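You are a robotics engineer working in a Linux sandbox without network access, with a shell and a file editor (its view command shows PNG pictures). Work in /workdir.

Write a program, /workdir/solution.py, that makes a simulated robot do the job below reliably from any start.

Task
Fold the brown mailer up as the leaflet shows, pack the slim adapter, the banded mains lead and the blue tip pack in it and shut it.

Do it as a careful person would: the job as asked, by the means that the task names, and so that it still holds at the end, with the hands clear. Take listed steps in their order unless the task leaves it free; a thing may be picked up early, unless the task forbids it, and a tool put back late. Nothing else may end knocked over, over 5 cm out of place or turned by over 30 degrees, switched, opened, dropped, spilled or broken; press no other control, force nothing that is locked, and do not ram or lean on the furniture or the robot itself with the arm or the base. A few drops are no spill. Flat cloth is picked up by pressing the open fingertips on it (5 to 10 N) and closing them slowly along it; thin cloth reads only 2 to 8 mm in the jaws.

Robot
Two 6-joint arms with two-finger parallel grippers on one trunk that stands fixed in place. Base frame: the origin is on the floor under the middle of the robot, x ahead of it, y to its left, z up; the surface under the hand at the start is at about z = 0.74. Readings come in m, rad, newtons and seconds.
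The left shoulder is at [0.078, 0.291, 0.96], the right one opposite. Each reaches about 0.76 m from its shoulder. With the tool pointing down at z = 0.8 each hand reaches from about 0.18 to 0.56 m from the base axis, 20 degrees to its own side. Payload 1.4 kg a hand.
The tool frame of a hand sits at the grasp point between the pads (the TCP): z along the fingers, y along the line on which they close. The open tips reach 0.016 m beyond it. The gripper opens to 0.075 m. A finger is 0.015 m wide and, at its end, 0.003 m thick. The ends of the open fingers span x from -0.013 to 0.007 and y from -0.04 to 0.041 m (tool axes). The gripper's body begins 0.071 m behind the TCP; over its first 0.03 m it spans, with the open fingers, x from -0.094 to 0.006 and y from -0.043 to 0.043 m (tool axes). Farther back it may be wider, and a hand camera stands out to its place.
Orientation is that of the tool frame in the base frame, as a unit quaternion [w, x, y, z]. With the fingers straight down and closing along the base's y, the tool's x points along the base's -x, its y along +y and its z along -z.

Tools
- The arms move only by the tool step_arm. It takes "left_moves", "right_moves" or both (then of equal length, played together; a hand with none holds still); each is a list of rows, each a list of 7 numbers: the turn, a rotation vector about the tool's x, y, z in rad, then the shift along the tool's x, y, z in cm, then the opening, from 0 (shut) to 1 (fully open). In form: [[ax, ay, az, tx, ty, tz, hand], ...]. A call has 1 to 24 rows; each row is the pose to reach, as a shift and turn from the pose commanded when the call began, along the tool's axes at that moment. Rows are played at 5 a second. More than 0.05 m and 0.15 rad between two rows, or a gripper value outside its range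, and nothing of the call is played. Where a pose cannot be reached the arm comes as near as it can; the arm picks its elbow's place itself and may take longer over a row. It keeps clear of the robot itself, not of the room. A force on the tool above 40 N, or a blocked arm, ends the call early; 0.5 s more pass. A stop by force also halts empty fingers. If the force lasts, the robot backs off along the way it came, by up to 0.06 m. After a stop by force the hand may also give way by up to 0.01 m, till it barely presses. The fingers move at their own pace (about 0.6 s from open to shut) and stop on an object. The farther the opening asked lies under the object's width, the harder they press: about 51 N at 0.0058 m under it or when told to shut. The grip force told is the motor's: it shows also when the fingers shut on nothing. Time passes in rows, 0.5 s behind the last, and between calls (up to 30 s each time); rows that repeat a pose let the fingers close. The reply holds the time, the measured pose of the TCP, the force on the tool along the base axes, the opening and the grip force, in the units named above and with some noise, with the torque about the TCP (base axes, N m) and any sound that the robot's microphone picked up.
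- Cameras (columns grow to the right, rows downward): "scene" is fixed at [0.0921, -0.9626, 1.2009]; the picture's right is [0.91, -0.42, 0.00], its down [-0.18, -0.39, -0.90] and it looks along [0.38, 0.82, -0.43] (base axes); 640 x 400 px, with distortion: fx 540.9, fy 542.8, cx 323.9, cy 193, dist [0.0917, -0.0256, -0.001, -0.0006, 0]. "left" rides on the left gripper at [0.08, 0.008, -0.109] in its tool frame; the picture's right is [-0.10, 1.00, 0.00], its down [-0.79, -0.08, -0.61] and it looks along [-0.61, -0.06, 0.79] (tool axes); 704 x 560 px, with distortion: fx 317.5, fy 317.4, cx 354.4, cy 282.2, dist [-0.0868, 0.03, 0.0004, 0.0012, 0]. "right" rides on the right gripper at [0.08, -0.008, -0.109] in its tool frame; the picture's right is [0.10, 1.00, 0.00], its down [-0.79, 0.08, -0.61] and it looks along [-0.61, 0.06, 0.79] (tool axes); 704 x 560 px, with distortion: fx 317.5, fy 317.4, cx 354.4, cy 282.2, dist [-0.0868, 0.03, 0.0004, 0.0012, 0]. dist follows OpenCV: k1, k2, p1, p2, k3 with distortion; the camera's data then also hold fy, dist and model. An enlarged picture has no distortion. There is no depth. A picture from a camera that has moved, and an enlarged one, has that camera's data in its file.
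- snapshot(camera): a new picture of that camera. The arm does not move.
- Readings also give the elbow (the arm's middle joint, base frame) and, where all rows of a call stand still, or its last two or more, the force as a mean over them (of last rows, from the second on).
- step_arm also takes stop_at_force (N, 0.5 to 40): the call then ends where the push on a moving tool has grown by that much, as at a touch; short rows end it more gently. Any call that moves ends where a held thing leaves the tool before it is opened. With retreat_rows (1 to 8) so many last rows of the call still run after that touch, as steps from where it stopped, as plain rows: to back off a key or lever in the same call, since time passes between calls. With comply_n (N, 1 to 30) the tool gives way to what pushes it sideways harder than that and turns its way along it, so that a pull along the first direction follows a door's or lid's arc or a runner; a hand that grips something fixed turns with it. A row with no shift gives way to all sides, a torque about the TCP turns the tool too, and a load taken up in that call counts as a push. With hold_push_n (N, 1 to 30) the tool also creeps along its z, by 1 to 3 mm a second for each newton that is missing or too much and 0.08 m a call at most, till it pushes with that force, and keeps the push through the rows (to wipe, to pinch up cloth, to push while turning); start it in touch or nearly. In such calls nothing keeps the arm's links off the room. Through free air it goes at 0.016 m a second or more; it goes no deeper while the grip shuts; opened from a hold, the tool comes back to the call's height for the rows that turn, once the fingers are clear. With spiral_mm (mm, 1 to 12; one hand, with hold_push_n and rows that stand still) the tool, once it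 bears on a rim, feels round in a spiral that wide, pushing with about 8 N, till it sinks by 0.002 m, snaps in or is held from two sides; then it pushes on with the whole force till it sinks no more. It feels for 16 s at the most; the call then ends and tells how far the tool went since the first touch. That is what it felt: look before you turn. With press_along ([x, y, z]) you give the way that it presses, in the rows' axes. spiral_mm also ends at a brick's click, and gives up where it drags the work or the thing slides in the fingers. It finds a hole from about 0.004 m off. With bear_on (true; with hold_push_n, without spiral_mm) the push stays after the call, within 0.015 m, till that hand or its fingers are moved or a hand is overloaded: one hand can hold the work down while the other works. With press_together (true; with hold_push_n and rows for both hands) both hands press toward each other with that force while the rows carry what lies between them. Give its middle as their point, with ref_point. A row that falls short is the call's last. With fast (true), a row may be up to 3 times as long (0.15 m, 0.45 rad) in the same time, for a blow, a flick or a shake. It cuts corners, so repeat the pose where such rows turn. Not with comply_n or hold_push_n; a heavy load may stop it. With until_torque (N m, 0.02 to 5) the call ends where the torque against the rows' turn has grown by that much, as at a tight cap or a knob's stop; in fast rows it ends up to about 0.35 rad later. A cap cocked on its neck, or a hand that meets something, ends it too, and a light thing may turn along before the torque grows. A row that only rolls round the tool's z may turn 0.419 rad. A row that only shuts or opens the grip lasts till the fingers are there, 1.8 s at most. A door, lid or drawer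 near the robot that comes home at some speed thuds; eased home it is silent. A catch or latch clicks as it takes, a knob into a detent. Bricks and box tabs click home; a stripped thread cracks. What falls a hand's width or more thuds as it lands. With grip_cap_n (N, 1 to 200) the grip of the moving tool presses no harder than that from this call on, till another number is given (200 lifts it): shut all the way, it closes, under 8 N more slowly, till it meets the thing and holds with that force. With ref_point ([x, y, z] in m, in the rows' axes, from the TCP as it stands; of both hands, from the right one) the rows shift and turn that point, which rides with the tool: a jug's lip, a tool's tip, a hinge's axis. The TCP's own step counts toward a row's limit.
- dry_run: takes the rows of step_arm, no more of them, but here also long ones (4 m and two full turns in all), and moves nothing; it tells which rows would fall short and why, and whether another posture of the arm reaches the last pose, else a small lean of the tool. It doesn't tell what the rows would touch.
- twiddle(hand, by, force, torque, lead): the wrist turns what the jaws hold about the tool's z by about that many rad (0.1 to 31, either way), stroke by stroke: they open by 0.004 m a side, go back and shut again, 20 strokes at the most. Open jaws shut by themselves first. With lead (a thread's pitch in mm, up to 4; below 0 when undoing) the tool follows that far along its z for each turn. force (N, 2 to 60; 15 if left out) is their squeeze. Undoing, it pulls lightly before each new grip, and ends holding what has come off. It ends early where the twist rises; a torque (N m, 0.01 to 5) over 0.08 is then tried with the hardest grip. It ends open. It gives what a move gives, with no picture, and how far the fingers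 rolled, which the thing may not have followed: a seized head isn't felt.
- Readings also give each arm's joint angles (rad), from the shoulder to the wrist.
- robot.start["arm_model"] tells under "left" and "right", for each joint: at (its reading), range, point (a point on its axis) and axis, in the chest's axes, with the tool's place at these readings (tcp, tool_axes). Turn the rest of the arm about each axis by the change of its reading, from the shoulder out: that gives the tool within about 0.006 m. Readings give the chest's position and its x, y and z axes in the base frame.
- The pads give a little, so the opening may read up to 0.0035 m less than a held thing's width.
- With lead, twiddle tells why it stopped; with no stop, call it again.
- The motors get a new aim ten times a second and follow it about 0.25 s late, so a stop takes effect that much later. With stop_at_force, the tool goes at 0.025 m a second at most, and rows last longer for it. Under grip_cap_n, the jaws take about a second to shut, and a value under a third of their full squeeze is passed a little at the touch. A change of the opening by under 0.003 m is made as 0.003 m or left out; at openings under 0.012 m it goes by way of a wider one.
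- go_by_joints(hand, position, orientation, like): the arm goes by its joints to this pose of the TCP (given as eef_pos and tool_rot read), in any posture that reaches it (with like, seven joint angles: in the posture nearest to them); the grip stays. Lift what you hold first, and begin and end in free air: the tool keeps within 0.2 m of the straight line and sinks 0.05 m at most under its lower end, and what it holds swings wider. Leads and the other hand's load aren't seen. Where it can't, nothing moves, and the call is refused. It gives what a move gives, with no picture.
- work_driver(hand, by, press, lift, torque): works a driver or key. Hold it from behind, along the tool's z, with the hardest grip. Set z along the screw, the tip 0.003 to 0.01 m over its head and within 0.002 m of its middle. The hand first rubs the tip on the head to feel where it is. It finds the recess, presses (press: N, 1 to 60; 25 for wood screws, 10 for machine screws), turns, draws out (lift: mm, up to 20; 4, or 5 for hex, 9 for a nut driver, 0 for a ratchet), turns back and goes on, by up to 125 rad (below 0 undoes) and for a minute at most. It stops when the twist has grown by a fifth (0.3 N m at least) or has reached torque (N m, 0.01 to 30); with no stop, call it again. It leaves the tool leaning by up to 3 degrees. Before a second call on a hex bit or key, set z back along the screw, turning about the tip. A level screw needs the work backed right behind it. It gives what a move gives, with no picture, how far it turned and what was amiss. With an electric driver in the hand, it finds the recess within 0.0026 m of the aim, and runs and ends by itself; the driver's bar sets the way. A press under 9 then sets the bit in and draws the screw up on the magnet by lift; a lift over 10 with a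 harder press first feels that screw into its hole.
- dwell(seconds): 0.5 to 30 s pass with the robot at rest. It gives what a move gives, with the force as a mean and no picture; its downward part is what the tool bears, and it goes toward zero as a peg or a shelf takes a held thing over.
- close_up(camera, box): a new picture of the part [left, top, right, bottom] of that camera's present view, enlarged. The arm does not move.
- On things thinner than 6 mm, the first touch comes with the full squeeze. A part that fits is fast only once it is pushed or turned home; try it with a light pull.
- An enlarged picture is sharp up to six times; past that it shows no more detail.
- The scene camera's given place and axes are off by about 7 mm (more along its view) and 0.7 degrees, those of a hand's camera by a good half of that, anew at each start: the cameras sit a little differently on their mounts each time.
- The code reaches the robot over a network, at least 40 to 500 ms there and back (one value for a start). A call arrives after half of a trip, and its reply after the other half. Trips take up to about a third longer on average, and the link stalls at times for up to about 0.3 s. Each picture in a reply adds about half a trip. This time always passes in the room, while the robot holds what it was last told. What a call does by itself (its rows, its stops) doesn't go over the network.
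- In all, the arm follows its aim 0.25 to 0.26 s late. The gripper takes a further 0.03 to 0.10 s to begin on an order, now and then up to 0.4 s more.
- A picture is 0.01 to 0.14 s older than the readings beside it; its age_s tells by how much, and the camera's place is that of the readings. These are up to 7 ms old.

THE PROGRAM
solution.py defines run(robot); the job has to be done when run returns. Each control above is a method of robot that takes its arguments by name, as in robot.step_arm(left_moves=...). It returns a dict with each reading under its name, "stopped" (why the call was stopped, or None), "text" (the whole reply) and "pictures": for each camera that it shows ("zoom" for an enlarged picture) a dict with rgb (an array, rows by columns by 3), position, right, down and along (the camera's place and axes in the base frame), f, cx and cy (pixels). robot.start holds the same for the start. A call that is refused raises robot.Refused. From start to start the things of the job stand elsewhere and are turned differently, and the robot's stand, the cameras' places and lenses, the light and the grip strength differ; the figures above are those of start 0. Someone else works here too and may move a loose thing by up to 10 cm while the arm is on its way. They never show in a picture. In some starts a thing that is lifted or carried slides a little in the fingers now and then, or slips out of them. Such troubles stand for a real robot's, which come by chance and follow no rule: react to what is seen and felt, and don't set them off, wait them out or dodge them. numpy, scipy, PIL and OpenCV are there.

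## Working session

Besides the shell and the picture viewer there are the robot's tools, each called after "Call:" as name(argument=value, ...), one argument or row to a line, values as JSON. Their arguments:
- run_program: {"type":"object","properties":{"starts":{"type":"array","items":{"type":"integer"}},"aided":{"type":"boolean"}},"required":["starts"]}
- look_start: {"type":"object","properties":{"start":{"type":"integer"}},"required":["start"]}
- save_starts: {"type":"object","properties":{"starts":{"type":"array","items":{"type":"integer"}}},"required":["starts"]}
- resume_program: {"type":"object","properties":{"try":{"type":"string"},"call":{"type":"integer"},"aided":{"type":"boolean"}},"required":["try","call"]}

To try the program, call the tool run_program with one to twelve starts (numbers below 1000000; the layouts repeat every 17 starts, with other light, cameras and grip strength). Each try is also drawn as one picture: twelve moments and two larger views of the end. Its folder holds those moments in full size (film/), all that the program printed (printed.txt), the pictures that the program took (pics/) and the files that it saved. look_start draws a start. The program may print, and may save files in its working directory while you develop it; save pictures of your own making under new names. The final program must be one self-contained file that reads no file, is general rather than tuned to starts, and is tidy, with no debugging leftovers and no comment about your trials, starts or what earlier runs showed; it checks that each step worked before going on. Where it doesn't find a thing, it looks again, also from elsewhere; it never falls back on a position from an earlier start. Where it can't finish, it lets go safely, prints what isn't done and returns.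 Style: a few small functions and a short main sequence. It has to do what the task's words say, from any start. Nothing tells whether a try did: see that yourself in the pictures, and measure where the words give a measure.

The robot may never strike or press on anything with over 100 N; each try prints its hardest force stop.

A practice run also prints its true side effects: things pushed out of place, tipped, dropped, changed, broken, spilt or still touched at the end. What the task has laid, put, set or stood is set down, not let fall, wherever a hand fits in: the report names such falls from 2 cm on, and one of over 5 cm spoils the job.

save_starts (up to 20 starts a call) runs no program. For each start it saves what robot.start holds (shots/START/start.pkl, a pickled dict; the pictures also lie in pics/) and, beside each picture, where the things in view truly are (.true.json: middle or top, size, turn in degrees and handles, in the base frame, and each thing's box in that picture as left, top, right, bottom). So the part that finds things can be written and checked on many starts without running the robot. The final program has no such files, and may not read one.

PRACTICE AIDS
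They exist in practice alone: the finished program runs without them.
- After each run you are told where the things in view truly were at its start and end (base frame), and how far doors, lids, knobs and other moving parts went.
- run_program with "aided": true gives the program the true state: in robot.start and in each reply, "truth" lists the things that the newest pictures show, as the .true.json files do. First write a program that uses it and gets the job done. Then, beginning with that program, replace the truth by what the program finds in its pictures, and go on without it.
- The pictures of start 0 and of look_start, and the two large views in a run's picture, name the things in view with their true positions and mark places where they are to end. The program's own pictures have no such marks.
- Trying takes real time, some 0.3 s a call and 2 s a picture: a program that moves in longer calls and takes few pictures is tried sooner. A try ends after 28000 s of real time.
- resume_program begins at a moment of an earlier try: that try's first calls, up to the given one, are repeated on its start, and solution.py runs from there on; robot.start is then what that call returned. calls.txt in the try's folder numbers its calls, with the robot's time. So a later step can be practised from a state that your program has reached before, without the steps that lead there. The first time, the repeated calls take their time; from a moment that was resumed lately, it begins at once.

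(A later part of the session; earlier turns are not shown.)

View /workdir/pics/a.png

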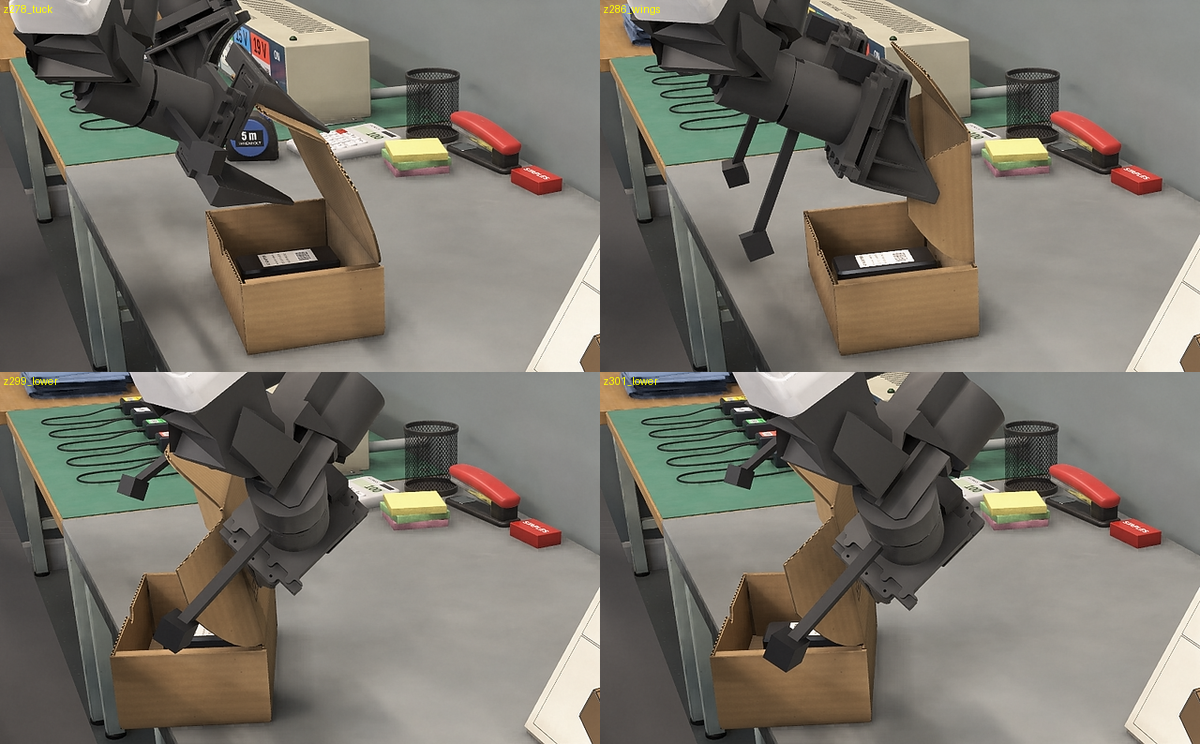

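```bash
cd /workdir/dev; wc -l *.py; cat mk.sh; cat base1.py arm2.py cal_0.py
```

```text
   44 arm1.py
   94 arm2.py
   13 base0.py
   49 base1.py
   22 cal0.py
   23 cal1.py
   14 cal2.py
    2 cal_0.py
   26 cam.py
  247 exp.py
   74 fit0.py
   21 fr.py
  135 geo.py
   15 kfit.py
   15 kin0.py
   17 lay.py
   14 mont.py
   10 pnp.py
    8 showmean.py
   19 t1.py
   26 t2.py
    8 t3.py
   23 t4.py
   12 t5.py
   18 t6.py
   18 t7.py
   21 tops.py
  988 total
#!/bin/bash
# usage: mk.sh [run call]
cd /workdir
( cat dev/base1.py dev/arm2.py dev/cal_0.py
if [ -n "$1" ]; then python3 -c "
import pickle,glob
st=pickle.load(open(glob.glob('runs/$1*/states.pkl')[0],'rb'))[$2]
print('STATE=pickle.loads(%r)'%pickle.dumps(st))"; else echo STATE=None; fi
cat dev/exp.py - ) > solution.py
import time, pickle
import numpy as np
import cv2
from scipy.spatial.transform import Rotation as Rot
from PIL import Image
np.set_printoptions(precision=4,suppress=True,linewidth=200)
def q2R(q): return Rot.from_quat([q[1],q[2],q[3],q[0]]).as_matrix()
def R2q(R):
    q=Rot.from_matrix(R).as_quat(); return [float(q[3]),float(q[0]),float(q[1]),float(q[2])]
def rv(v): return cv2.Rodrigues(np.asarray(v,float))[0]
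def logR(R): return Rot.from_matrix(R).as_rotvec()
DOWN=np.diag([-1.,1,-1])
def Rz(d): return rv([0,0,np.radians(d)])
def Ry(d): return rv([0,np.radians(d),0])
def Rx(d): return rv([np.radians(d),0,0])
def pose(p=(0,0,0),R=np.eye(3)):
    T=np.eye(4); T[:3,:3]=R; T[:3,3]=p; return T
inv=np.linalg.inv
SIDE={'left':1,'right':-1}
LO=np.array([-2.58,-1.535,.035,-1.535,.035,-2.059]); HI=np.array([3.01,2.059,3.054,1.535,3.106,2.059])
def fk(hand,q,frames=False):
    s=SIDE[hand]
    T1=pose([.06,.3*s,.96],rv([0,0,-s*q[0]]))
    T2=T1@pose([.02,0,0],rv([0,q[1],0]))
    T3=T2@pose([0,0,.264],rv([0,q[2]-np.pi/2,0]))
    T4=T3@pose([.245,0,.06],rv([0,q[3]-np.pi/2,0]))
    T5=T4@pose([0,0,-.074],rv([s*(q[4]-np.pi/2),0,0]))
    T6=T5@pose([0,0,0],rv([0,0,s*q[5]]))
    T=T6@pose([-.044,0,-.1663],DOWN)
    return [T1,T2,T3,T4,T5,T6,T] if frames else T
def ik(hand,T):
    s=SIDE[hand]
    w=T[:3,:3]@[-.044,0,-.1663]+T[:3,3]-[.06,.3*s,.96]
    az=np.arctan2(w[1],w[0]); A=rv([0,0,-az]); w=A@w; R=A@T[:3,:3]; z=R[:,2]
    side=np.arcsin(np.clip(z[1],-1,1)); pitch=np.arctan2(-z[0],-z[2])
    x,h=w[0]-.02+.074*np.sin(pitch),w[2]+.074*np.cos(pitch)
    L1,L2=.264,np.hypot(.245,.06); d=np.hypot(x,h)
    c=(d*d-L1*L1-L2*L2)/(2*L1*L2)
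    if abs(c)>1: return None
    e=np.arccos(c); q2=np.arctan2(x,h)-np.arctan2(L2*np.sin(e),L1+L2*np.cos(e))
    q3=e+np.arctan2(.06,.245); q4=pitch+np.pi-q2-q3
    M=(rv([0,pitch,0])@rv([side,0,0])).T@R@DOWN
    return np.array([-s*az,q2,q3,q4,np.pi/2+s*side,s*np.arctan2(M[1,0],M[0,0])])
def margin(hand,T):
    q=ik(hand,T)
    if q is None: return -9
    return min((q-LO).min(),(HI-q).min(),q[2]-.24)
def joints(r,hand): return np.delete(np.array(r[hand+'_joint angles'],float),2)
def read(r,hand): return pose(r[hand+'_eef_pos'],q2R(r[hand+'_tool_rot']))
def delta(x): return pose(x[:3],rv(x[3:6]))
def lerp(A,B,t):
    return pose(A[:3,3]+t*(B[:3,3]-A[:3,3]),A[:3,:3]@rv(t*logR(A[:3,:3].T@B[:3,:3])))
FR=np.array([.0073,.0078,.008,.020,.020,.015]); FL=np.array([0,.0023,.0023,.006,0,0]); BIAS=np.array([0,-.0025,-.0045,0,0,0]); KP=np.array([80,80,80,10,10,10.])
TIP=np.array([0,0,.014,1])
def jac(h,q):
    F=fk(h,q,True); s=SIDE[h]; p=(F[6]@TIP)[:3]
    ax=[-s*F[0][:3,2],F[1][:3,1],F[2][:3,1],F[3][:3,1],s*F[4][:3,0],s*F[5][:3,2]]
    return np.array([[*np.cross(a,p-T[:3,3]),*a] for a,T in zip(ax,F)]).T
def six(f): return np.r_[f,0,0,0][:6]
def friction(h,q,F):
    T=fk(h,q,True); load=np.zeros(6)
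    for k,c,m in((1,[0,0,.132,1],1.2),(2,[.13,0,.06,1],1.),(3,[.04,0,-.05,1],.4),(6,[-.03,0,-.11,1],.9)):
        for j in range(1,min(k,3)+1): load[j]+=np.cross((T[k]@c)[:3]-T[j][:3,3],[0,0,9.81*m])@T[j][:3,1]
    return FR+FL*np.abs(load+jac(h,q).T@F)
class Arms:
    def __init__(s,robot,cal,state=None):
        s.robot=robot; s.r=robot.start; s.cal=cal
        s.cmd={h:read(s.r,h) for h in SIDE}; s.grip={h:min(1.,s.r[h+'_gripper_width']/.075) for h in SIDE}
        s.goal={h:s.true(h) for h in SIDE}; s.dir={h:np.zeros(6) for h in SIDE}; s.force={h:np.zeros(6) for h in SIDE}
        s.log=[]; s.trace=[]; s.n=0; s.states={}
        if state: s.cmd,s.grip,s.goal,s.dir,s.n=state[:5]
        if state and len(state)>5: s.force={h:six(f) for h,f in state[5].items()}
    def base(s,h):
        o=pose([.06,.3*SIDE[h],.96]); return o@delta(s.cal[h][:6])@inv(o)
    def q(s,h): return ik(h,read(s.r,h))
    def true(s,h): return s.base(h)@fk(h,s.q(h)+s.cal[h][6:12])
    def solve(s,h,T):
        q=ik(h,inv(s.base(h))@T); return None if q is None else q-s.cal[h][6:12]
    def push(s,h):
        """force that the tip exerts, from the joints' deflection"""
        q=s.q(h); fr=friction(h,q,s.force[h]); tau=KP*(ik(h,s.cmd[h])-q-BIAS-.5*fr*s.dir[h]); w=1/(KP*fr)
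        return np.linalg.lstsq(jac(h,q)[:3].T*w[:,None],tau*w,rcond=None)[0]
    def call(s,name,**k):
        r=getattr(s.robot,name)(**k); s.n+=1
        if 'left_eef_pos' in r:
            s.r=r
            ex=[l for l in r['text'].split('\n') if not any(w in l[:32] for w in ('eef_pos','tool_rot','contact_force','mean force','ft_torque','gripper_','joint angles','_elbow','chest ','joints allow','stops so far')) and not l.startswith('t: ')]
            if ex: print('   NOTE',s.n,ex)
        s.mark(); return r
    def mark(s): s.states[s.n]=(dict(s.cmd),dict(s.grip),dict(s.goal),dict(s.dir),s.n,dict(s.force))
    def move(s,paths,grip={},force={},step=.02,turn=.1,hold=1,least=1,relax=(),ramp=False,**opt):
        paths={h:(p if isinstance(p,list) else [p]) for h,p in paths.items()}
        N=max([len(p) for p in paths.values()]+[1])
        for h in {*force,*grip,*relax}-set(paths): paths[h]=[s.goal[h]]
        paths={h:p+p[-1:]*(N-len(p)) for h,p in paths.items()}
        goals=[]; prev=dict(s.goal)
        for i in range(N):
            n=least
            for h in paths:
                D=inv(prev[h])@paths[h][i]
                n=max(n,int(np.ceil(np.linalg.norm((D@TIP-TIP)[:3])/step)),int(np.ceil(np.linalg.norm(logR(D[:3,:3]))/turn)))
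            o=pose(TIP[:3])
            goals+=[{h:lerp(prev[h]@o,paths[h][i]@o,(k+1)/n)@inv(o) for h in paths} for k in range(n)]
            prev.update({h:paths[h][i] for h in paths})
        rows=[]; cmd=dict(s.cmd); dr=dict(s.dir); qp={h:s.solve(h,s.goal[h]) for h in paths}
        for i,goal in enumerate(goals):
            new={}; m=1; t=(i+1)/len(goals); F={h:s.force[h]*(1-t)+t*six(force.get(h,s.force[h])) for h in paths}
            for h in paths:
                q=s.solve(h,goal[h])
                if q is None or (q<LO).any() or (q>HI).any(): raise RuntimeError(f'unreachable {h} {i} {q} {goal[h][:3,3]}')
                dr[h]=s.dir[h]*(1-t) if h in relax else np.clip(dr[h]+(q-qp[h])/.003,-1,1); qp[h]=q
                new[h]=fk(h,np.clip(q+BIAS+friction(h,q,F[h])*dr[h]+jac(h,q).T@F[h]/KP,LO,HI)); D=inv(cmd[h])@new[h]
                m=max(m,int(np.ceil(np.linalg.norm(D[:3,3])/.048)),int(np.ceil(np.linalg.norm(logR(D[:3,:3]))/.145)))
            for j in range(m): rows.append(({h:lerp(cmd[h],new[h],(j+1)/m) for h in paths},goal,dict(dr),F))
            cmd.update(new)
        n=len(rows); g0=dict(s.grip); rows+=[rows[-1]]*hold
        s.grip.update(grip); G=lambda h,i:float(g0[h]+(s.grip[h]-g0[h])*(min(1,(i+1)/n) if ramp else 1))
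        for a in range(0,len(rows),24):
            k={}; part=rows[a:a+24]
            for h in paths:
                Ci=inv(s.cmd[h]); k[h+'_moves']=[[*map(float,logR((Ci@c[0][h])[:3,:3])),*map(float,100*(Ci@c[0][h])[:3,3]),G(h,a+i)] for i,c in enumerate(part)]
            r=s.call('step_arm',**k,**opt)
            for a_,b_ in zip((s.cmd,s.goal,s.dir,s.force),part[-1]): a_.update(b_)
            if r['stopped']:
                print('STOPPED',r['stopped'])
                for h in paths: s.cmd[h]=read(r,h); s.goal[h]=s.true(h)
            s.mark(); s.trace.append((s.n,dict(s.cmd),{k:v for k,v in r.items() if k not in('pictures','text')}))
            if r['stopped'] and 'held thing' in r['stopped']:
                return s.move({h:p[-1] for h,p in paths.items()},force=force,step=step,turn=turn,hold=hold)
            if r['stopped'] or 'out of reach' in r['text']: raise RuntimeError('stopped')
        return r
    def dry(s,paths):
        k={}
        for h,P in paths.items():
            Ci=inv(s.cmd[h]); k[h+'_moves']=[[*map(float,logR((Ci@c)[:3,:3])),*map(float,100*(Ci@c)[:3,3]),float(s.grip[h])] for c in P]
        return s.call('dry_run',**k)['text']
    def snap(s,cam,tag=''):
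        r=s.call('snapshot',camera=cam); p=r['pictures'][cam]
        s.log.append(dict(tag=tag,cam=cam,pic=p,r={k:v for k,v in s.r.items() if k not in('pictures','text','arm_model')},cmd=dict(s.cmd),truth=r.get('truth')))
        return r
    def zoom(s,box,name,cam='scene'):
        r=s.call('close_up',camera=cam,box=box); Image.fromarray(r['pictures']['zoom']['rgb']).save(name+'.png'); return r
    def save(s): pickle.dump(s.trace,open('trace.pkl','wb')); pickle.dump(s.log,open('log.pkl','wb')); pickle.dump(s.states,open('states.pkl','wb'))
CAL={'left': [-0.00448, 0.00049, -0.00152, 0.00469, -0.01305, 0.00044, -0.01107, 0.007, 0.00378, -0.02924, -0.05187, -0.10604, 0.00276, -0.00205, -0.00289, -0.00423, 0.00081, 0.00075], 'right': [0.02109, -0.0068, -0.00582, 0.00425, -0.01785, 0.00027, 0.00663, 0.02163, 0.0017, 0.08874, -0.00409, 0.05954, 0.0012, 0.00137, -0.00134, 0.00372, 0.00176, 0.00168]}
CAL={h:np.array(x) for h,x in CAL.items()}
```

```bash
cd /workdir/dev; cat exp.py
```

```text
B=pose([.366,-.027,.740],Rz(-78))
def ori(az,lean=0,toward=0):
    """camera side at azimuth az; tool points `lean` degrees from straight down toward azimuth `toward`"""
    return Rz(toward)@Ry(-lean)@Rz(az-toward)@np.diag([1.,-1,-1])
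def tip(x,y,z,R,off=(0,0,.014)):
    return B@pose(np.array([x,y,z])/1000-R@off,R)
SH={'brown mailer ':'','right ':'R','left ':'L','front ':'F','back ':'B','outer wall':'out','inner wall':'in','wall top':'top','lid wing':'wing',' wall':'','wall':'',' ':''}
def fB(*f): return B[:3,:3]@f
LAST={}
def state(A,r=None,full=False):
    r=r or A.r; out=[]
    for t in r.get('truth',[]):
        n=t['name']
        if n=='brown mailer':
            c=inv(B)@[*t['centre'],1]; out.insert(0,f"box {c[0]*1000:.0f},{c[1]*1000:.0f},{c[2]*1000:.0f} y{t['yaw']:.0f} t{t['tilt']}")
        elif 'now' in t and abs(t['now']-(0 if full else LAST.get(n,0)))>1.2:
            LAST[n]=t['now']
            for a,b in SH.items(): n=n.replace(a,b)
            out.append(f"{n} {t['now']:.0f}")
    return ' | '.join(out)
def tippos(A,h,off=(0,0,.014)): return (1000*(inv(B)@A.true(h)@[*off,1])[:3]).round(1)
def rep(A,tag,*hs): print(A.n,tag,*[f"{h[0]}({','.join('%.1f'%v for v in tippos(A,h))}) P({','.join('%.1f'%v for v in B[:3,:3].T@A.push(h))})" for h in hs],'::',state(A))
def look(A,name,w=110,at=(0,0,30)):
    p=A.robot.start['pictures']['scene'] if 'scene' in A.robot.start.get('pictures',{}) else SCENE
    d=(B@[*np.array(at)/1000,1])[:3]-p['position']; u=p['cx']+p['f']*(d@p['right'])/(d@p['along']); v=p['cy']+p['f']*(d@p['down'])/(d@p['along'])
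    r=A.zoom([max(0,int(u-w)),max(0,int(v-w/1.6)),int(u+w),int(v+w/1.6)],f'z{A.n:03d}_{name}'); print('   look',name,state(A,r))
SCENE={'position':np.array([0.0921,-0.9626,1.2009]),'right':np.array([0.9055,-0.4243,0.]),'down':np.array([-0.1833,-0.3911,-0.9019]),'along':np.array([0.3827,0.8167,-0.4319]),'f':540.9,'cx':323.9,'cy':193.0}
def sync(A):
    """blank frame from the truth"""
    global B
    T={t['name']:t for t in A.r['truth']}; m=T['brown mailer']; yaw=np.radians(m['yaw'])
    for a,b in [('left outer wall','right outer wall')]:
        a,b='brown mailer '+a,'brown mailer '+b
        if a in T and b in T:
            d=np.array(T[b]['pivot'])-T[a]['pivot']; yaw=np.arctan2(d[1],d[0])
    B=pose([*m['centre'][:2],.740],rv([0,0,yaw])); print('   B',m['centre'],np.degrees(yaw).round(1))
def run(robot):
    A=Arms(robot,CAL,STATE)
    try:
        sync(A); main(A)
    finally: A.save()
L_,R_='left','right'
def aim(az,inward=0,back=0): return rv(np.radians([back,inward,0]))@Rz(az)@np.diag([1.,-1,-1])
def at(h,x,y,z,R,fy=0,F=None):
    s=-SIDE[h]; M=np.diag([s,1,1]); N=np.diag([1,s,1])
    p=np.array([x,y,z])/1000-R@[0,fy/1000,.014]
    return (B if F is None else F)@pose(M@p,M@R@N)
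def fH(h,x,y,z): return B[:3,:3]@[-SIDE[h]*x,y,z]
def where(A,h,fy=0):
    s=-SIDE[h]; return (1000*(inv(B)@A.true(h)@[0,s*fy/1000,.014,1])[:3]*[s,1,1]).round(1)
QUIET=[0]
def rp(A,tag,*hs):
    if QUIET[0] and tag not in('off','let','hold','pinch'): return
    o=[]
    for h in hs:
        h,fy=(h,0) if isinstance(h,str) else h
        o.append(f"{h[0]}({','.join('%.1f'%v for v in where(A,h,fy))}) P({','.join('%.0f'%v for v in B[:3,:3].T@A.push(h)*[-SIDE[h],1,1])})")
    print(A.n,f"{A.r['t']:.0f}s",tag,*o,'::',state(A))
Z3=np.zeros(3)
FAST=dict(step=.035,turn=.14)
def press(A,h,x,y,R,n,fy=0,z=3):
    A.move({h:at(h,x,y,z+14,R,fy)},hold=0,**FAST)
    A.move({h:at(h,x,y,z-2,R,fy)},step=.006,hold=0)
    A.move({},force={h:[0,0,-n]},least=3,hold=0)
def unpress(A,h,up=40):
    A.move({},force={h:Z3},relax=[h],hold=0,least=2)
    A.move({h:pose([0,0,up/1000])@A.goal[h]},hold=0)
def trick(A,h,x,y,d,R,fy,L,top,holder=None,N=11,D=7,tries=3,skew=0,name='front wall',step=.006):
    """edge point x,y; d inward unit; L lever; top = angle"""
    d=np.array(d,float); e=d+skew*np.array([-d[1],d[0]]); P=lambda s,z:at(h,x+s*d[0],y+s*d[1],z,R,fy); F=lambda n,z:fH(h,n*e[0],n*e[1],z)
    hold=A.force[holder][:3].copy(); S=lambda:((where(A,h,fy)[:2]-[x,y])@d).round(1); Z=lambda:where(A,h,fy)[2]
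    for k in range(tries):
        A.move({h:P(-5,12)},grip={h:1},hold=0,**FAST); A.move({h:P(-5,-3)},step=.006); o=['land',S(),Z()]
        A.move({h:P(0,-3)},force={h:F(N,-D),holder:hold-F(N*.3,0)},relax=[h],least=4); o+=['seat',S(),Z()]
        A.move({},force={h:F(6,0)},least=2,hold=0); o+=['unl',S(),Z()]
        s0,z0=S(),Z(); t=np.radians(top)*np.array([.25,.6,1])
        A.move({h:[P(L*(1-np.cos(a)),z0+L*np.sin(a)) for a in t]},step=step); o+=['lift',S(),Z(),'ang',ang(A,name)]
        rad=np.hypot(L-S()+s0,Z()-z0); print(A.n,name,*o,'dr',(rad-L).round(1),state(A).split('|')[0])
        A.move({h:P(-10,z0+L*np.sin(t[-1]))},force={h:Z3,holder:hold},least=3,hold=0)
        if rad>L-8: return True
def arcB(th,r,x=72,off=6):
    t=np.radians(th); return x,64+r*np.cos(t)+off*np.sin(t),1.5+r*np.sin(t)-off*np.cos(t)
def mount(h):
    s=SIDE[h]; R=np.array([[-.0975*s,.9952,0],[-.787,-.077*s,-.612],[-.609,-.0597*s,.791]]).T; u,_,vt=np.linalg.svd(R); return pose([.08,.008*s,-.109],u@vt)
def tipzoom(A,h,fy,name,w=50,x=.003):
    Y=(inv(mount(h))@[x,-SIDE[h]*fy/1000,.014,1])[:3]; u=354+317*Y[0]/Y[2]; v=282+317*Y[1]/Y[2]
    A.zoom([int(u-w),int(v-w*.8),int(u+w),int(v+w*.8)],f'z{A.n:03d}_{name}',h)
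def ang(A,n='front wall'):
    for t in A.r['truth']:
        if t['name']=='brown mailer '+n: return t['now']
def slow(A,h,x,y,d,o,fy,L,g,name,zs,n1=6,skew=0,step=.003):
    d=np.array(d,float); e=d+skew*np.array([-d[1],d[0]]); P=lambda s,z:at(h,x+s*d[0],y+s*d[1],z,o,fy); F=lambda n,z:fH(h,n*e[0],n*e[1],z); hold=A.force[g][:3].copy()
    A.move({h:P(-5,12)},grip={h:1},hold=0,**FAST); A.move({h:P(-5,-3)},step=.006)
    A.move({h:P(0,-3)},force={h:F(11,-7),g:hold-F(3,0)},relax=[h],least=4)
    A.move({},force={h:F(n1,0)},least=2); rp(A,'unl',(h,fy))
    for z in zs:
        A.move({h:P(L-np.sqrt(L*L-z*z),z)},step=step); rp(A,f'z{z}',(h,fy)); print('      F',A.r[h+'_contact_force'])
        if ang(A,name)<1 and z>4: break
    A.move({h:P(-10,z)},force={h:Z3,g:hold},least=3); rp(A,'free',(h,fy))
def wrench(T,f,fy,h):
    f=np.array(f,float); return np.r_[f,np.cross(T[:3,1]*-SIDE[h]*fy/1000,f)]
def pinch(A,h,x,y,d,R0,top,name,W=16,N=5.5,gap=3,lean=3,fwd=0):
    d=np.array([*d,0.]); fy=37.5*np.sign(R0[:,1]@d); x,y=[x,y]+(75-gap)*d[:2]
    P=lambda z,a:at(h,x,y,z,rv(np.radians(a)*np.cross([0,0,1],d))@R0,fy)
    def say(t): print('  ',A.n,name,t,where(A,h,fy),where(A,h,-fy),'w',A.r[h+'_gripper_width'],A.r[h+'_gripper_force'],ang(A,name))
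    A.move({h:[P(40,-lean),P(14,-lean)]},grip={h:1},hold=0,**FAST); A.move({h:P(0,-lean)},step=.006,hold=1); say('touch')
    A.move({},force={h:wrench(P(1,-lean),fH(h,*(fwd*d-[0,0,W])),fy,h)},least=3,hold=0); say('land')
    A.move({h:P(0,-2)},grip={h:0},grip_cap_n=N,least=4,hold=2); say('grip')
    fy*=A.r[h+'_gripper_width']/.075
    A.move({h:P(0,top)},turn=.06); say('up')
    A.move({},grip={h:1},force={h:Z3},least=2,hold=0)
    A.move({h:[P(25,top),P(70,0)]},hold=0,**FAST); rp(A,'off',(h,fy))

def edge(th,L,s,lam):
    """(distance outward from the hinge, height) of a fingertip that overlaps the panel's free edge by s"""
    t=np.radians(th); l=np.radians(min(lam,90-th))
    return L*np.cos(t)+1.5*np.sin(t)-s*np.sin(l),1.5+L*np.sin(t)-1.5*np.cos(t)-s*np.cos(l)
def sweep(A,h,hinge,d,R,fy,upto,ft,g=None,rend=50,name=None,dth=15,fr0=2.5,slide=45):
    """hinge point (x,y), d = unit direction in which the flat panel points"""
    d=np.array(d,float); hold=A.force[g][:3].copy() if g else None
    for k in range(20):
        w=where(A,h,fy); u,z=(w[:2]-hinge)@d,w[2]-1.5; a0=np.degrees(np.arctan2(z,u)); r=np.hypot(u,z)
        if k:
            if not QUIET[0]: print('   ',A.n,name,f'ft{ft} a{a0:.0f} r{r:.0f}',(B[:3,:3].T@A.push(h)).round(0),state(A))
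            if a0<last+.6*dth: ft+=1
        if a0>upto-4: break
        last=a0; a=np.radians(min(a0+dth,upto)); fr=fr0 if a0<slide else 0
        if a0>=slide: r=max(rend,r-4)
        f=fH(h,*(-d*(ft*np.sin(a)+fr*np.cos(a))),ft*np.cos(a)-fr*np.sin(a)); F={h:f}
        if g: F[g]=hold-.7*f*[1,1,0]
        A.move({h:at(h,*(hinge+d*r*np.cos(a)),1.5+r*np.sin(a),R,fy)},force=F,step=.012,hold=1)
    return hold
def fear(A,h,g):
    o=aim(0,28,10); P=lambda x,y,z,gg:at(h,x,y,z,o,-37.5*gg)
    A.move({h:P(140,-112,95,0),g:at(g,40,-45,100,aim(-90,12,3))},grip={h:0,g:0},hold=0,**FAST)
    A.move({h:P(140,-112,24,0),g:at(g,40,-50,20,aim(-90,12,3))},hold=0,**FAST); press(A,g,40,-55.5,aim(-90,12,3),18); rp(A,'ear',h,g)
    for x,y,gg in [(140,-85,0),(142,-62,.4),(132,-38,.8),(106,-24,1),(85,-26,1),(68,-36,1)]:
        A.move({h:P(x,y,24,gg)},grip={h:gg},step=.012); rp(A,f'ear{x,y}',(h,-37.5*gg))
        if where(A,h,-37.5*gg)[0]>x+25: look(A,'jam'); raise RuntimeError('jam')
    look(A,'ear')
    o=aim(0,28,0)
    A.move({h:P(62,-48,26,.5)},grip={h:.5},hold=2); rp(A,'ear',h)
    A.move({h:P(62,-63,26,0)},grip={h:0},grip_cap_n=15,hold=3); rp(A,'pinch',h); print(A.r[h+'_gripper_width'])
    A.move({},grip={h:.6},hold=2); o=aim(0,28,10); A.move({h:[P(72,-34,24,1),P(88,-26,24,1),P(118,-26,24,1)]},grip={h:1},hold=0); rp(A,'let',h); A.move({h:P(135,-26,100,1)},hold=0,**FAST); unpress(A,g,100); rp(A,'off',h); look(A,'ear')

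def bear(A,h,g):
    o=aim(-90,40,15); P=lambda x,z:at(h,x,92,z,o)
    A.move({h:P(168,60),g:at(g,30,98,60,aim(-90,20,10))},grip={h:0,g:0},grip_cap_n=200,hold=0,**FAST)
    press(A,g,30,98,aim(-90,20,10),16)
    A.move({h:P(172,15)},hold=0); A.move({h:P(170,-6)},step=.007); rp(A,'down',h,g); z=where(A,h)[2]+2.5
    A.move({h:[P(170,z),P(165,z),P(152,z)]},force={h:fH(h,-1,0,0)},step=.008); rp(A,'in',h)
    hold=sweep(A,h,(100,92),(1,0),o,0,150,2,g,rend=42,name='ear',dth=22,fr0=1,slide=30)
    A.move({h:P(58,13)},force={h:[0,0,-3],g:hold},step=.01); rp(A,'over',h)
    A.move({h:[P(70,35),P(100,45),P(115,45),P(125,85)]},force={h:Z3}); unpress(A,g,60); rp(A,'off',h)

def earpt(th,y=106,z=46):
    t=np.radians(th); return 64+(y-64)*np.cos(t)-z*np.sin(t),1.5+(y-64)*np.sin(t)+z*np.cos(t)


def raiseB(A,h,g):
    P=lambda h,th,b,y=102,z=38:at(h,99,*earpt(th,y,z),aim(-90,0,b))
    W=lambda n:np.r_[0,0,-n,fB(.28,0,0)]
    A.move({g:P(g,0,14,102,85),h:at(h,120,10,110,aim(-90,10,5))},grip={h:.55,g:.55},hold=0,**FAST)
    A.move({g:P(g,0,8)},step=.012); rp(A,'ear',g)
    A.move({},grip={g:0},grip_cap_n=200,hold=4); print(A.r[g+'_gripper_width'],A.r[g+'_gripper_force'])
    A.move({},force={g:[0,0,-5]},hold=0,least=2)
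    A.move({g:[P(g,th,th+8) for th in (15,30,45)]},force={g:W(6)},turn=.07); rp(A,f'B45',g)
    A.move({h:P(h,45,0,110,78)},hold=0,**FAST); A.move({h:P(h,45,-1)},step=.012); rp(A,'ear',h)
    A.move({},grip={h:0},hold=4); print(A.r[h+'_gripper_width'],A.r[h+'_gripper_force'])
    A.move({},force={g:Z3,h:W(6)},least=2,hold=0); A.move({},grip={g:.5},hold=2); rp(A,'over',h,g)
    A.move({g:[P(g,45,50,102,80),at(g,150,-10,120,aim(-90,20,25))]},hold=0,**FAST); rp(A,'free',h)
    for ths in ((60,75),(90,)):
        A.move({h:[P(h,th,th-46) for th in ths]},force={h:W(8)},turn=.07); rp(A,f'B{ths}',h)
    A.move({},force={h:np.r_[0,0,-14,fB(.1,0,0)]},least=3); rp(A,'hold',h); look(A,'B')

def roll(A,h,g,y=-12,b=24,W=20):
    P=lambda x,z,lam,fy=0,b=b:at(h,x,y,z,aim(-90,lam,b),fy)
    def say(t): rp(A,t,h); print('  ',A.r[h+'_gripper_width'],A.r[h+'_gripper_force'],[ang(A,h+' '+n) for n in('outer wall','wall top','inner wall')])
    A.move({h:[P(200,110,30),P(258,50,55,b=10)]},grip={h:0},force={g:np.r_[0,0,-W,A.force[g][3:]]},hold=0,**FAST); hold=A.force[g].copy()
    F=lambda x,z:{h:fH(h,x,0,z),g:hold-six(fH(h,1.1*x,0,0))}
    A.move({h:[P(256,15,55,b=10),P(250,7,55,b=10)]},step=.012); rp(A,'down',h,g)
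    A.move({h:P(228,8,55,b=10)},force=F(-.5,.7),step=.008); rp(A,'in',h)
    for a,r,bb in ((20,122,12),(42,116,16),(62,112,20),(78,112,24)):
        a=np.radians(a); A.move({h:P(103+r*np.cos(a),r*np.sin(a),55,b=bb)},force=F(-1.6*np.sin(a),1.6*np.cos(a)),step=.012); rp(A,'flap',h)
    A.move({h:P(122,114,60,37.5)},grip={h:1},ramp=True,step=.008); rp(A,'open',(h,37.5))
    for x,f in ((140,-2),(122,-3),(107,-3.5)):
        A.move({h:P(x,50,60,-37.5)},force=F(f,0),step=.012); rp(A,f'fork{x}',(h,-37.5),(h,37.5))
    for lam,w,z,f in ((55,50,56,(-3,-2)),(48,30,60,(-3,-5)),(38,19,61,(-3,-8)),(22,17,55,(-2,-10)),(10,17,44,(-1,-10)),(2,19,26,(-1,-6))):
        A.move({h:P(105,z,lam,-w/2)},grip={h:w/75},ramp=True,force=F(*f),turn=.08,least=3,step=.008,grip_cap_n=200); say(f'lam{lam}')
    A.move({h:P(100,20,0)},grip={h:0},least=2,force=F(0,-3),grip_cap_n=200,hold=4); say('shut')
    A.move({},force={h:[0,0,-8]},grip={h:0},grip_cap_n=20,least=2,hold=0)
    for lam in (-8,-15):
        A.move({h:P(100+25*np.sin(np.radians(-lam)),19,lam)},hold=2); say(f'lam{lam}')
    A.move({h:P(100,22,0)},force={h:Z3},least=2,hold=0); A.move({},grip={h:.5},hold=2); say('open'); look(A,'rolled')

ITEMS={'slim adapter':(104,48,26),'banded mains lead':(100,32,18),'blue tip pack':(55,40,18)}
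def itempose(A,n,fallback=None):
    for t in A.r['truth']:
        if t['name']==n: return t['centre'],t['yaw'],t.get('tilt')
    return fallback
def pack(A,h,n,c,yaw,x,y,off,b=15,z=9):
    L,W,H=ITEMS[n]; G=lambda F,up:F@pose([0,-off/1000,(z+up)/1000],aim(-90,0,b))@pose([0,0,-.014])
    Fs=[pose([*c[:2],.74],Rz(yaw+a)) for a in(90,-90)]; F=max(Fs,key=lambda F:min(margin(h,G(F,0)),margin(h,G(F,110))))
    print(n,[margin(h,G(F,0)) for F in Fs],margin(h,G(F,110)))
    A.move({h:G(F,110)},grip={h:1},hold=0,**FAST); A.move({h:G(F,0)},step=.015); A.move({},grip={h:0},grip_cap_n=25,hold=6); print(A.r[h+'_gripper_width'],A.r[h+'_gripper_force'])
    P=B@pose([x/1000,y/1000,.003])
    A.move({h:[G(F,110),G(P@pose([0,-.01,0]),105),G(P,70)]},**FAST); print(itempose(A,n)); A.move({h:G(P,0)},step=.012); rp(A,'down',h)
    A.move({},grip={h:(W+7)/75},hold=3); A.move({h:[G(P,25),G(P@pose([0,-.01,0]),100)]}); t=itempose(A,n)
    if t: print((inv(B)@[*t[0],1])[:3]*1000,t[1:]); rp(A,'off',h)

def hinge(p,axis,deg): o=pose(np.array([*p,1.5])/1000); return o@pose(R=rv(np.radians(deg)*np.array([*axis,0.])))@inv(o)
def lidT(lid,Bw=90): return hinge((0,64),(1,0),Bw)@hinge((0,132),(1,0),lid)
def tuckT(lid,t): return lidT(lid)@hinge((0,256),(1,0),t)
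def wingT(lid,w): return lidT(lid)@hinge((91.9,0),(0,-1),w)
def pt(T,x,y,z=1.5): return 1000*(T@[x/1000,y/1000,z/1000,1])[:3]
def on(h,T,x,y,lam):
    l=np.radians(lam); d=np.array([-np.sin(l),-np.cos(l),0]); R=np.stack([np.cross([0,0,1],d),[0,0,1],d],1)
    return at(h,*pt(T,x,y),T[:3,:3]@R)
def tuckfold(A,h):
    G=lambda t,y=288:on(h,tuckT(0,t),30,y,28)
    A.move({h:[at(h,170,-40,220,aim(-45,15,22)),at(h,70,10,290,aim(0,25,20)),G(14,330)]},grip={h:1},hold=0,**FAST); A.move({h:G(14)},step=.012); rp(A,'tuck',h)
    A.move({},grip={h:0},grip_cap_n=200,hold=3); rp(A,'grip',h)
    A.move({h:[G(30),G(50),G(72)]},force={h:np.r_[0,0,-4,fB(.12,0,0)]},turn=.08); rp(A,'t72',h)
    Q=lambda t,b:at(h,*pt(tuckT(0,t),30,290,0),aim(0,15,b),-37.5)
    A.move({h:Q(78,66)},grip={h:1},ramp=True,force={h:fH(h,0,0,-5)},least=5); rp(A,'open',(h,-37.5))
    for t,f in((100,(0,1,-5)),(115,(0,1,-5)),(130,(0,1.5,-5))):
        A.move({h:Q(t,62)},force={h:fH(h,*f)},step=.008); rp(A,f't{t}',(h,-37.5))
    look(A,'tuck',at=(0,0,120),w=150)
    A.move({h:[Q(100,62),Q(60,62)]},force={h:Z3},step=.012,hold=0); A.move({h:[at(h,50,-70,190,aim(0,15,55)),at(h,190,-60,190,aim(-10,30,30))]},hold=0,**FAST); rp(A,'off',h)
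def wings(A,lam=65,top=88):
    G=lambda h,w,x=125:on(h,wingT(0,w),x,200+(x-125)*.45,lam); HH=lambda f:{h:f(h) for h in SIDE}
    A.move(HH(lambda h:[at(h,210,0,185,aim(0,50,10)),G(h,10,185)]),grip=HH(lambda h:.7),hold=0,**FAST); A.move(HH(lambda h:G(h,10)),step=.012); rp(A,'wing',L_,R_)
    A.move({},grip=HH(lambda h:0),grip_cap_n=200,hold=3); rp(A,'grip',L_,R_); print([A.r[h+'_gripper_width'] for h in SIDE])
    for ws in((30,50),(70,top)):
        A.move(HH(lambda h:[G(h,w) for w in ws]),force=HH(lambda h:np.r_[0,0,0,0,0,.16*SIDE[h]]),turn=.08); rp(A,f'w{ws}',L_,R_)
    look(A,'wings',at=(0,0,120),w=150)
    A.move(HH(lambda h:[G(h,65),G(h,48)]),force=HH(lambda h:Z3),turn=.1,hold=0); A.move({},grip=HH(lambda h:.4),hold=2)
    A.move(HH(lambda h:[G(h,48,175),at(h,175,25,175,aim(-45,55,20))]),hold=0,**FAST); rp(A,'off',L_,R_)
def lower(A,lid=50):
    HH=lambda f:{h:f(h) for h in SIDE}; o=aim(-60,55,15); Q=lambda h,l,w,z=0:at(h,*pt(wingT(l,w),115,222,z),o)
    A.move(HH(lambda h:at(h,150,55,165,o)),grip=HH(lambda h:0),hold=1,**FAST); A.move(HH(lambda h:Q(h,0,45,-8)),step=.012); rp(A,'near',L_,R_)
    for w,f in((70,3),(88,5.5)):
        A.move(HH(lambda h:Q(h,0,w)),force=HH(lambda h:fH(h,-f,0,-.3*f)),step=.008); rp(A,f'w{w}',L_,R_)
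    for l in(8,16,26,38,lid):
        A.move(HH(lambda h:Q(h,l,90+l/8)),force=HH(lambda h:fH(h,-6,-.7,-3)),step=.008); rp(A,f'l{l}',L_,R_)
    look(A,'lower',at=(0,0,100),w=150)
    A.move(HH(lambda h:Q(h,lid,90,-25)),force=HH(lambda h:Z3),step=.008); rp(A,'off',L_,R_); look(A,'lower',at=(0,0,100),w=150)
```

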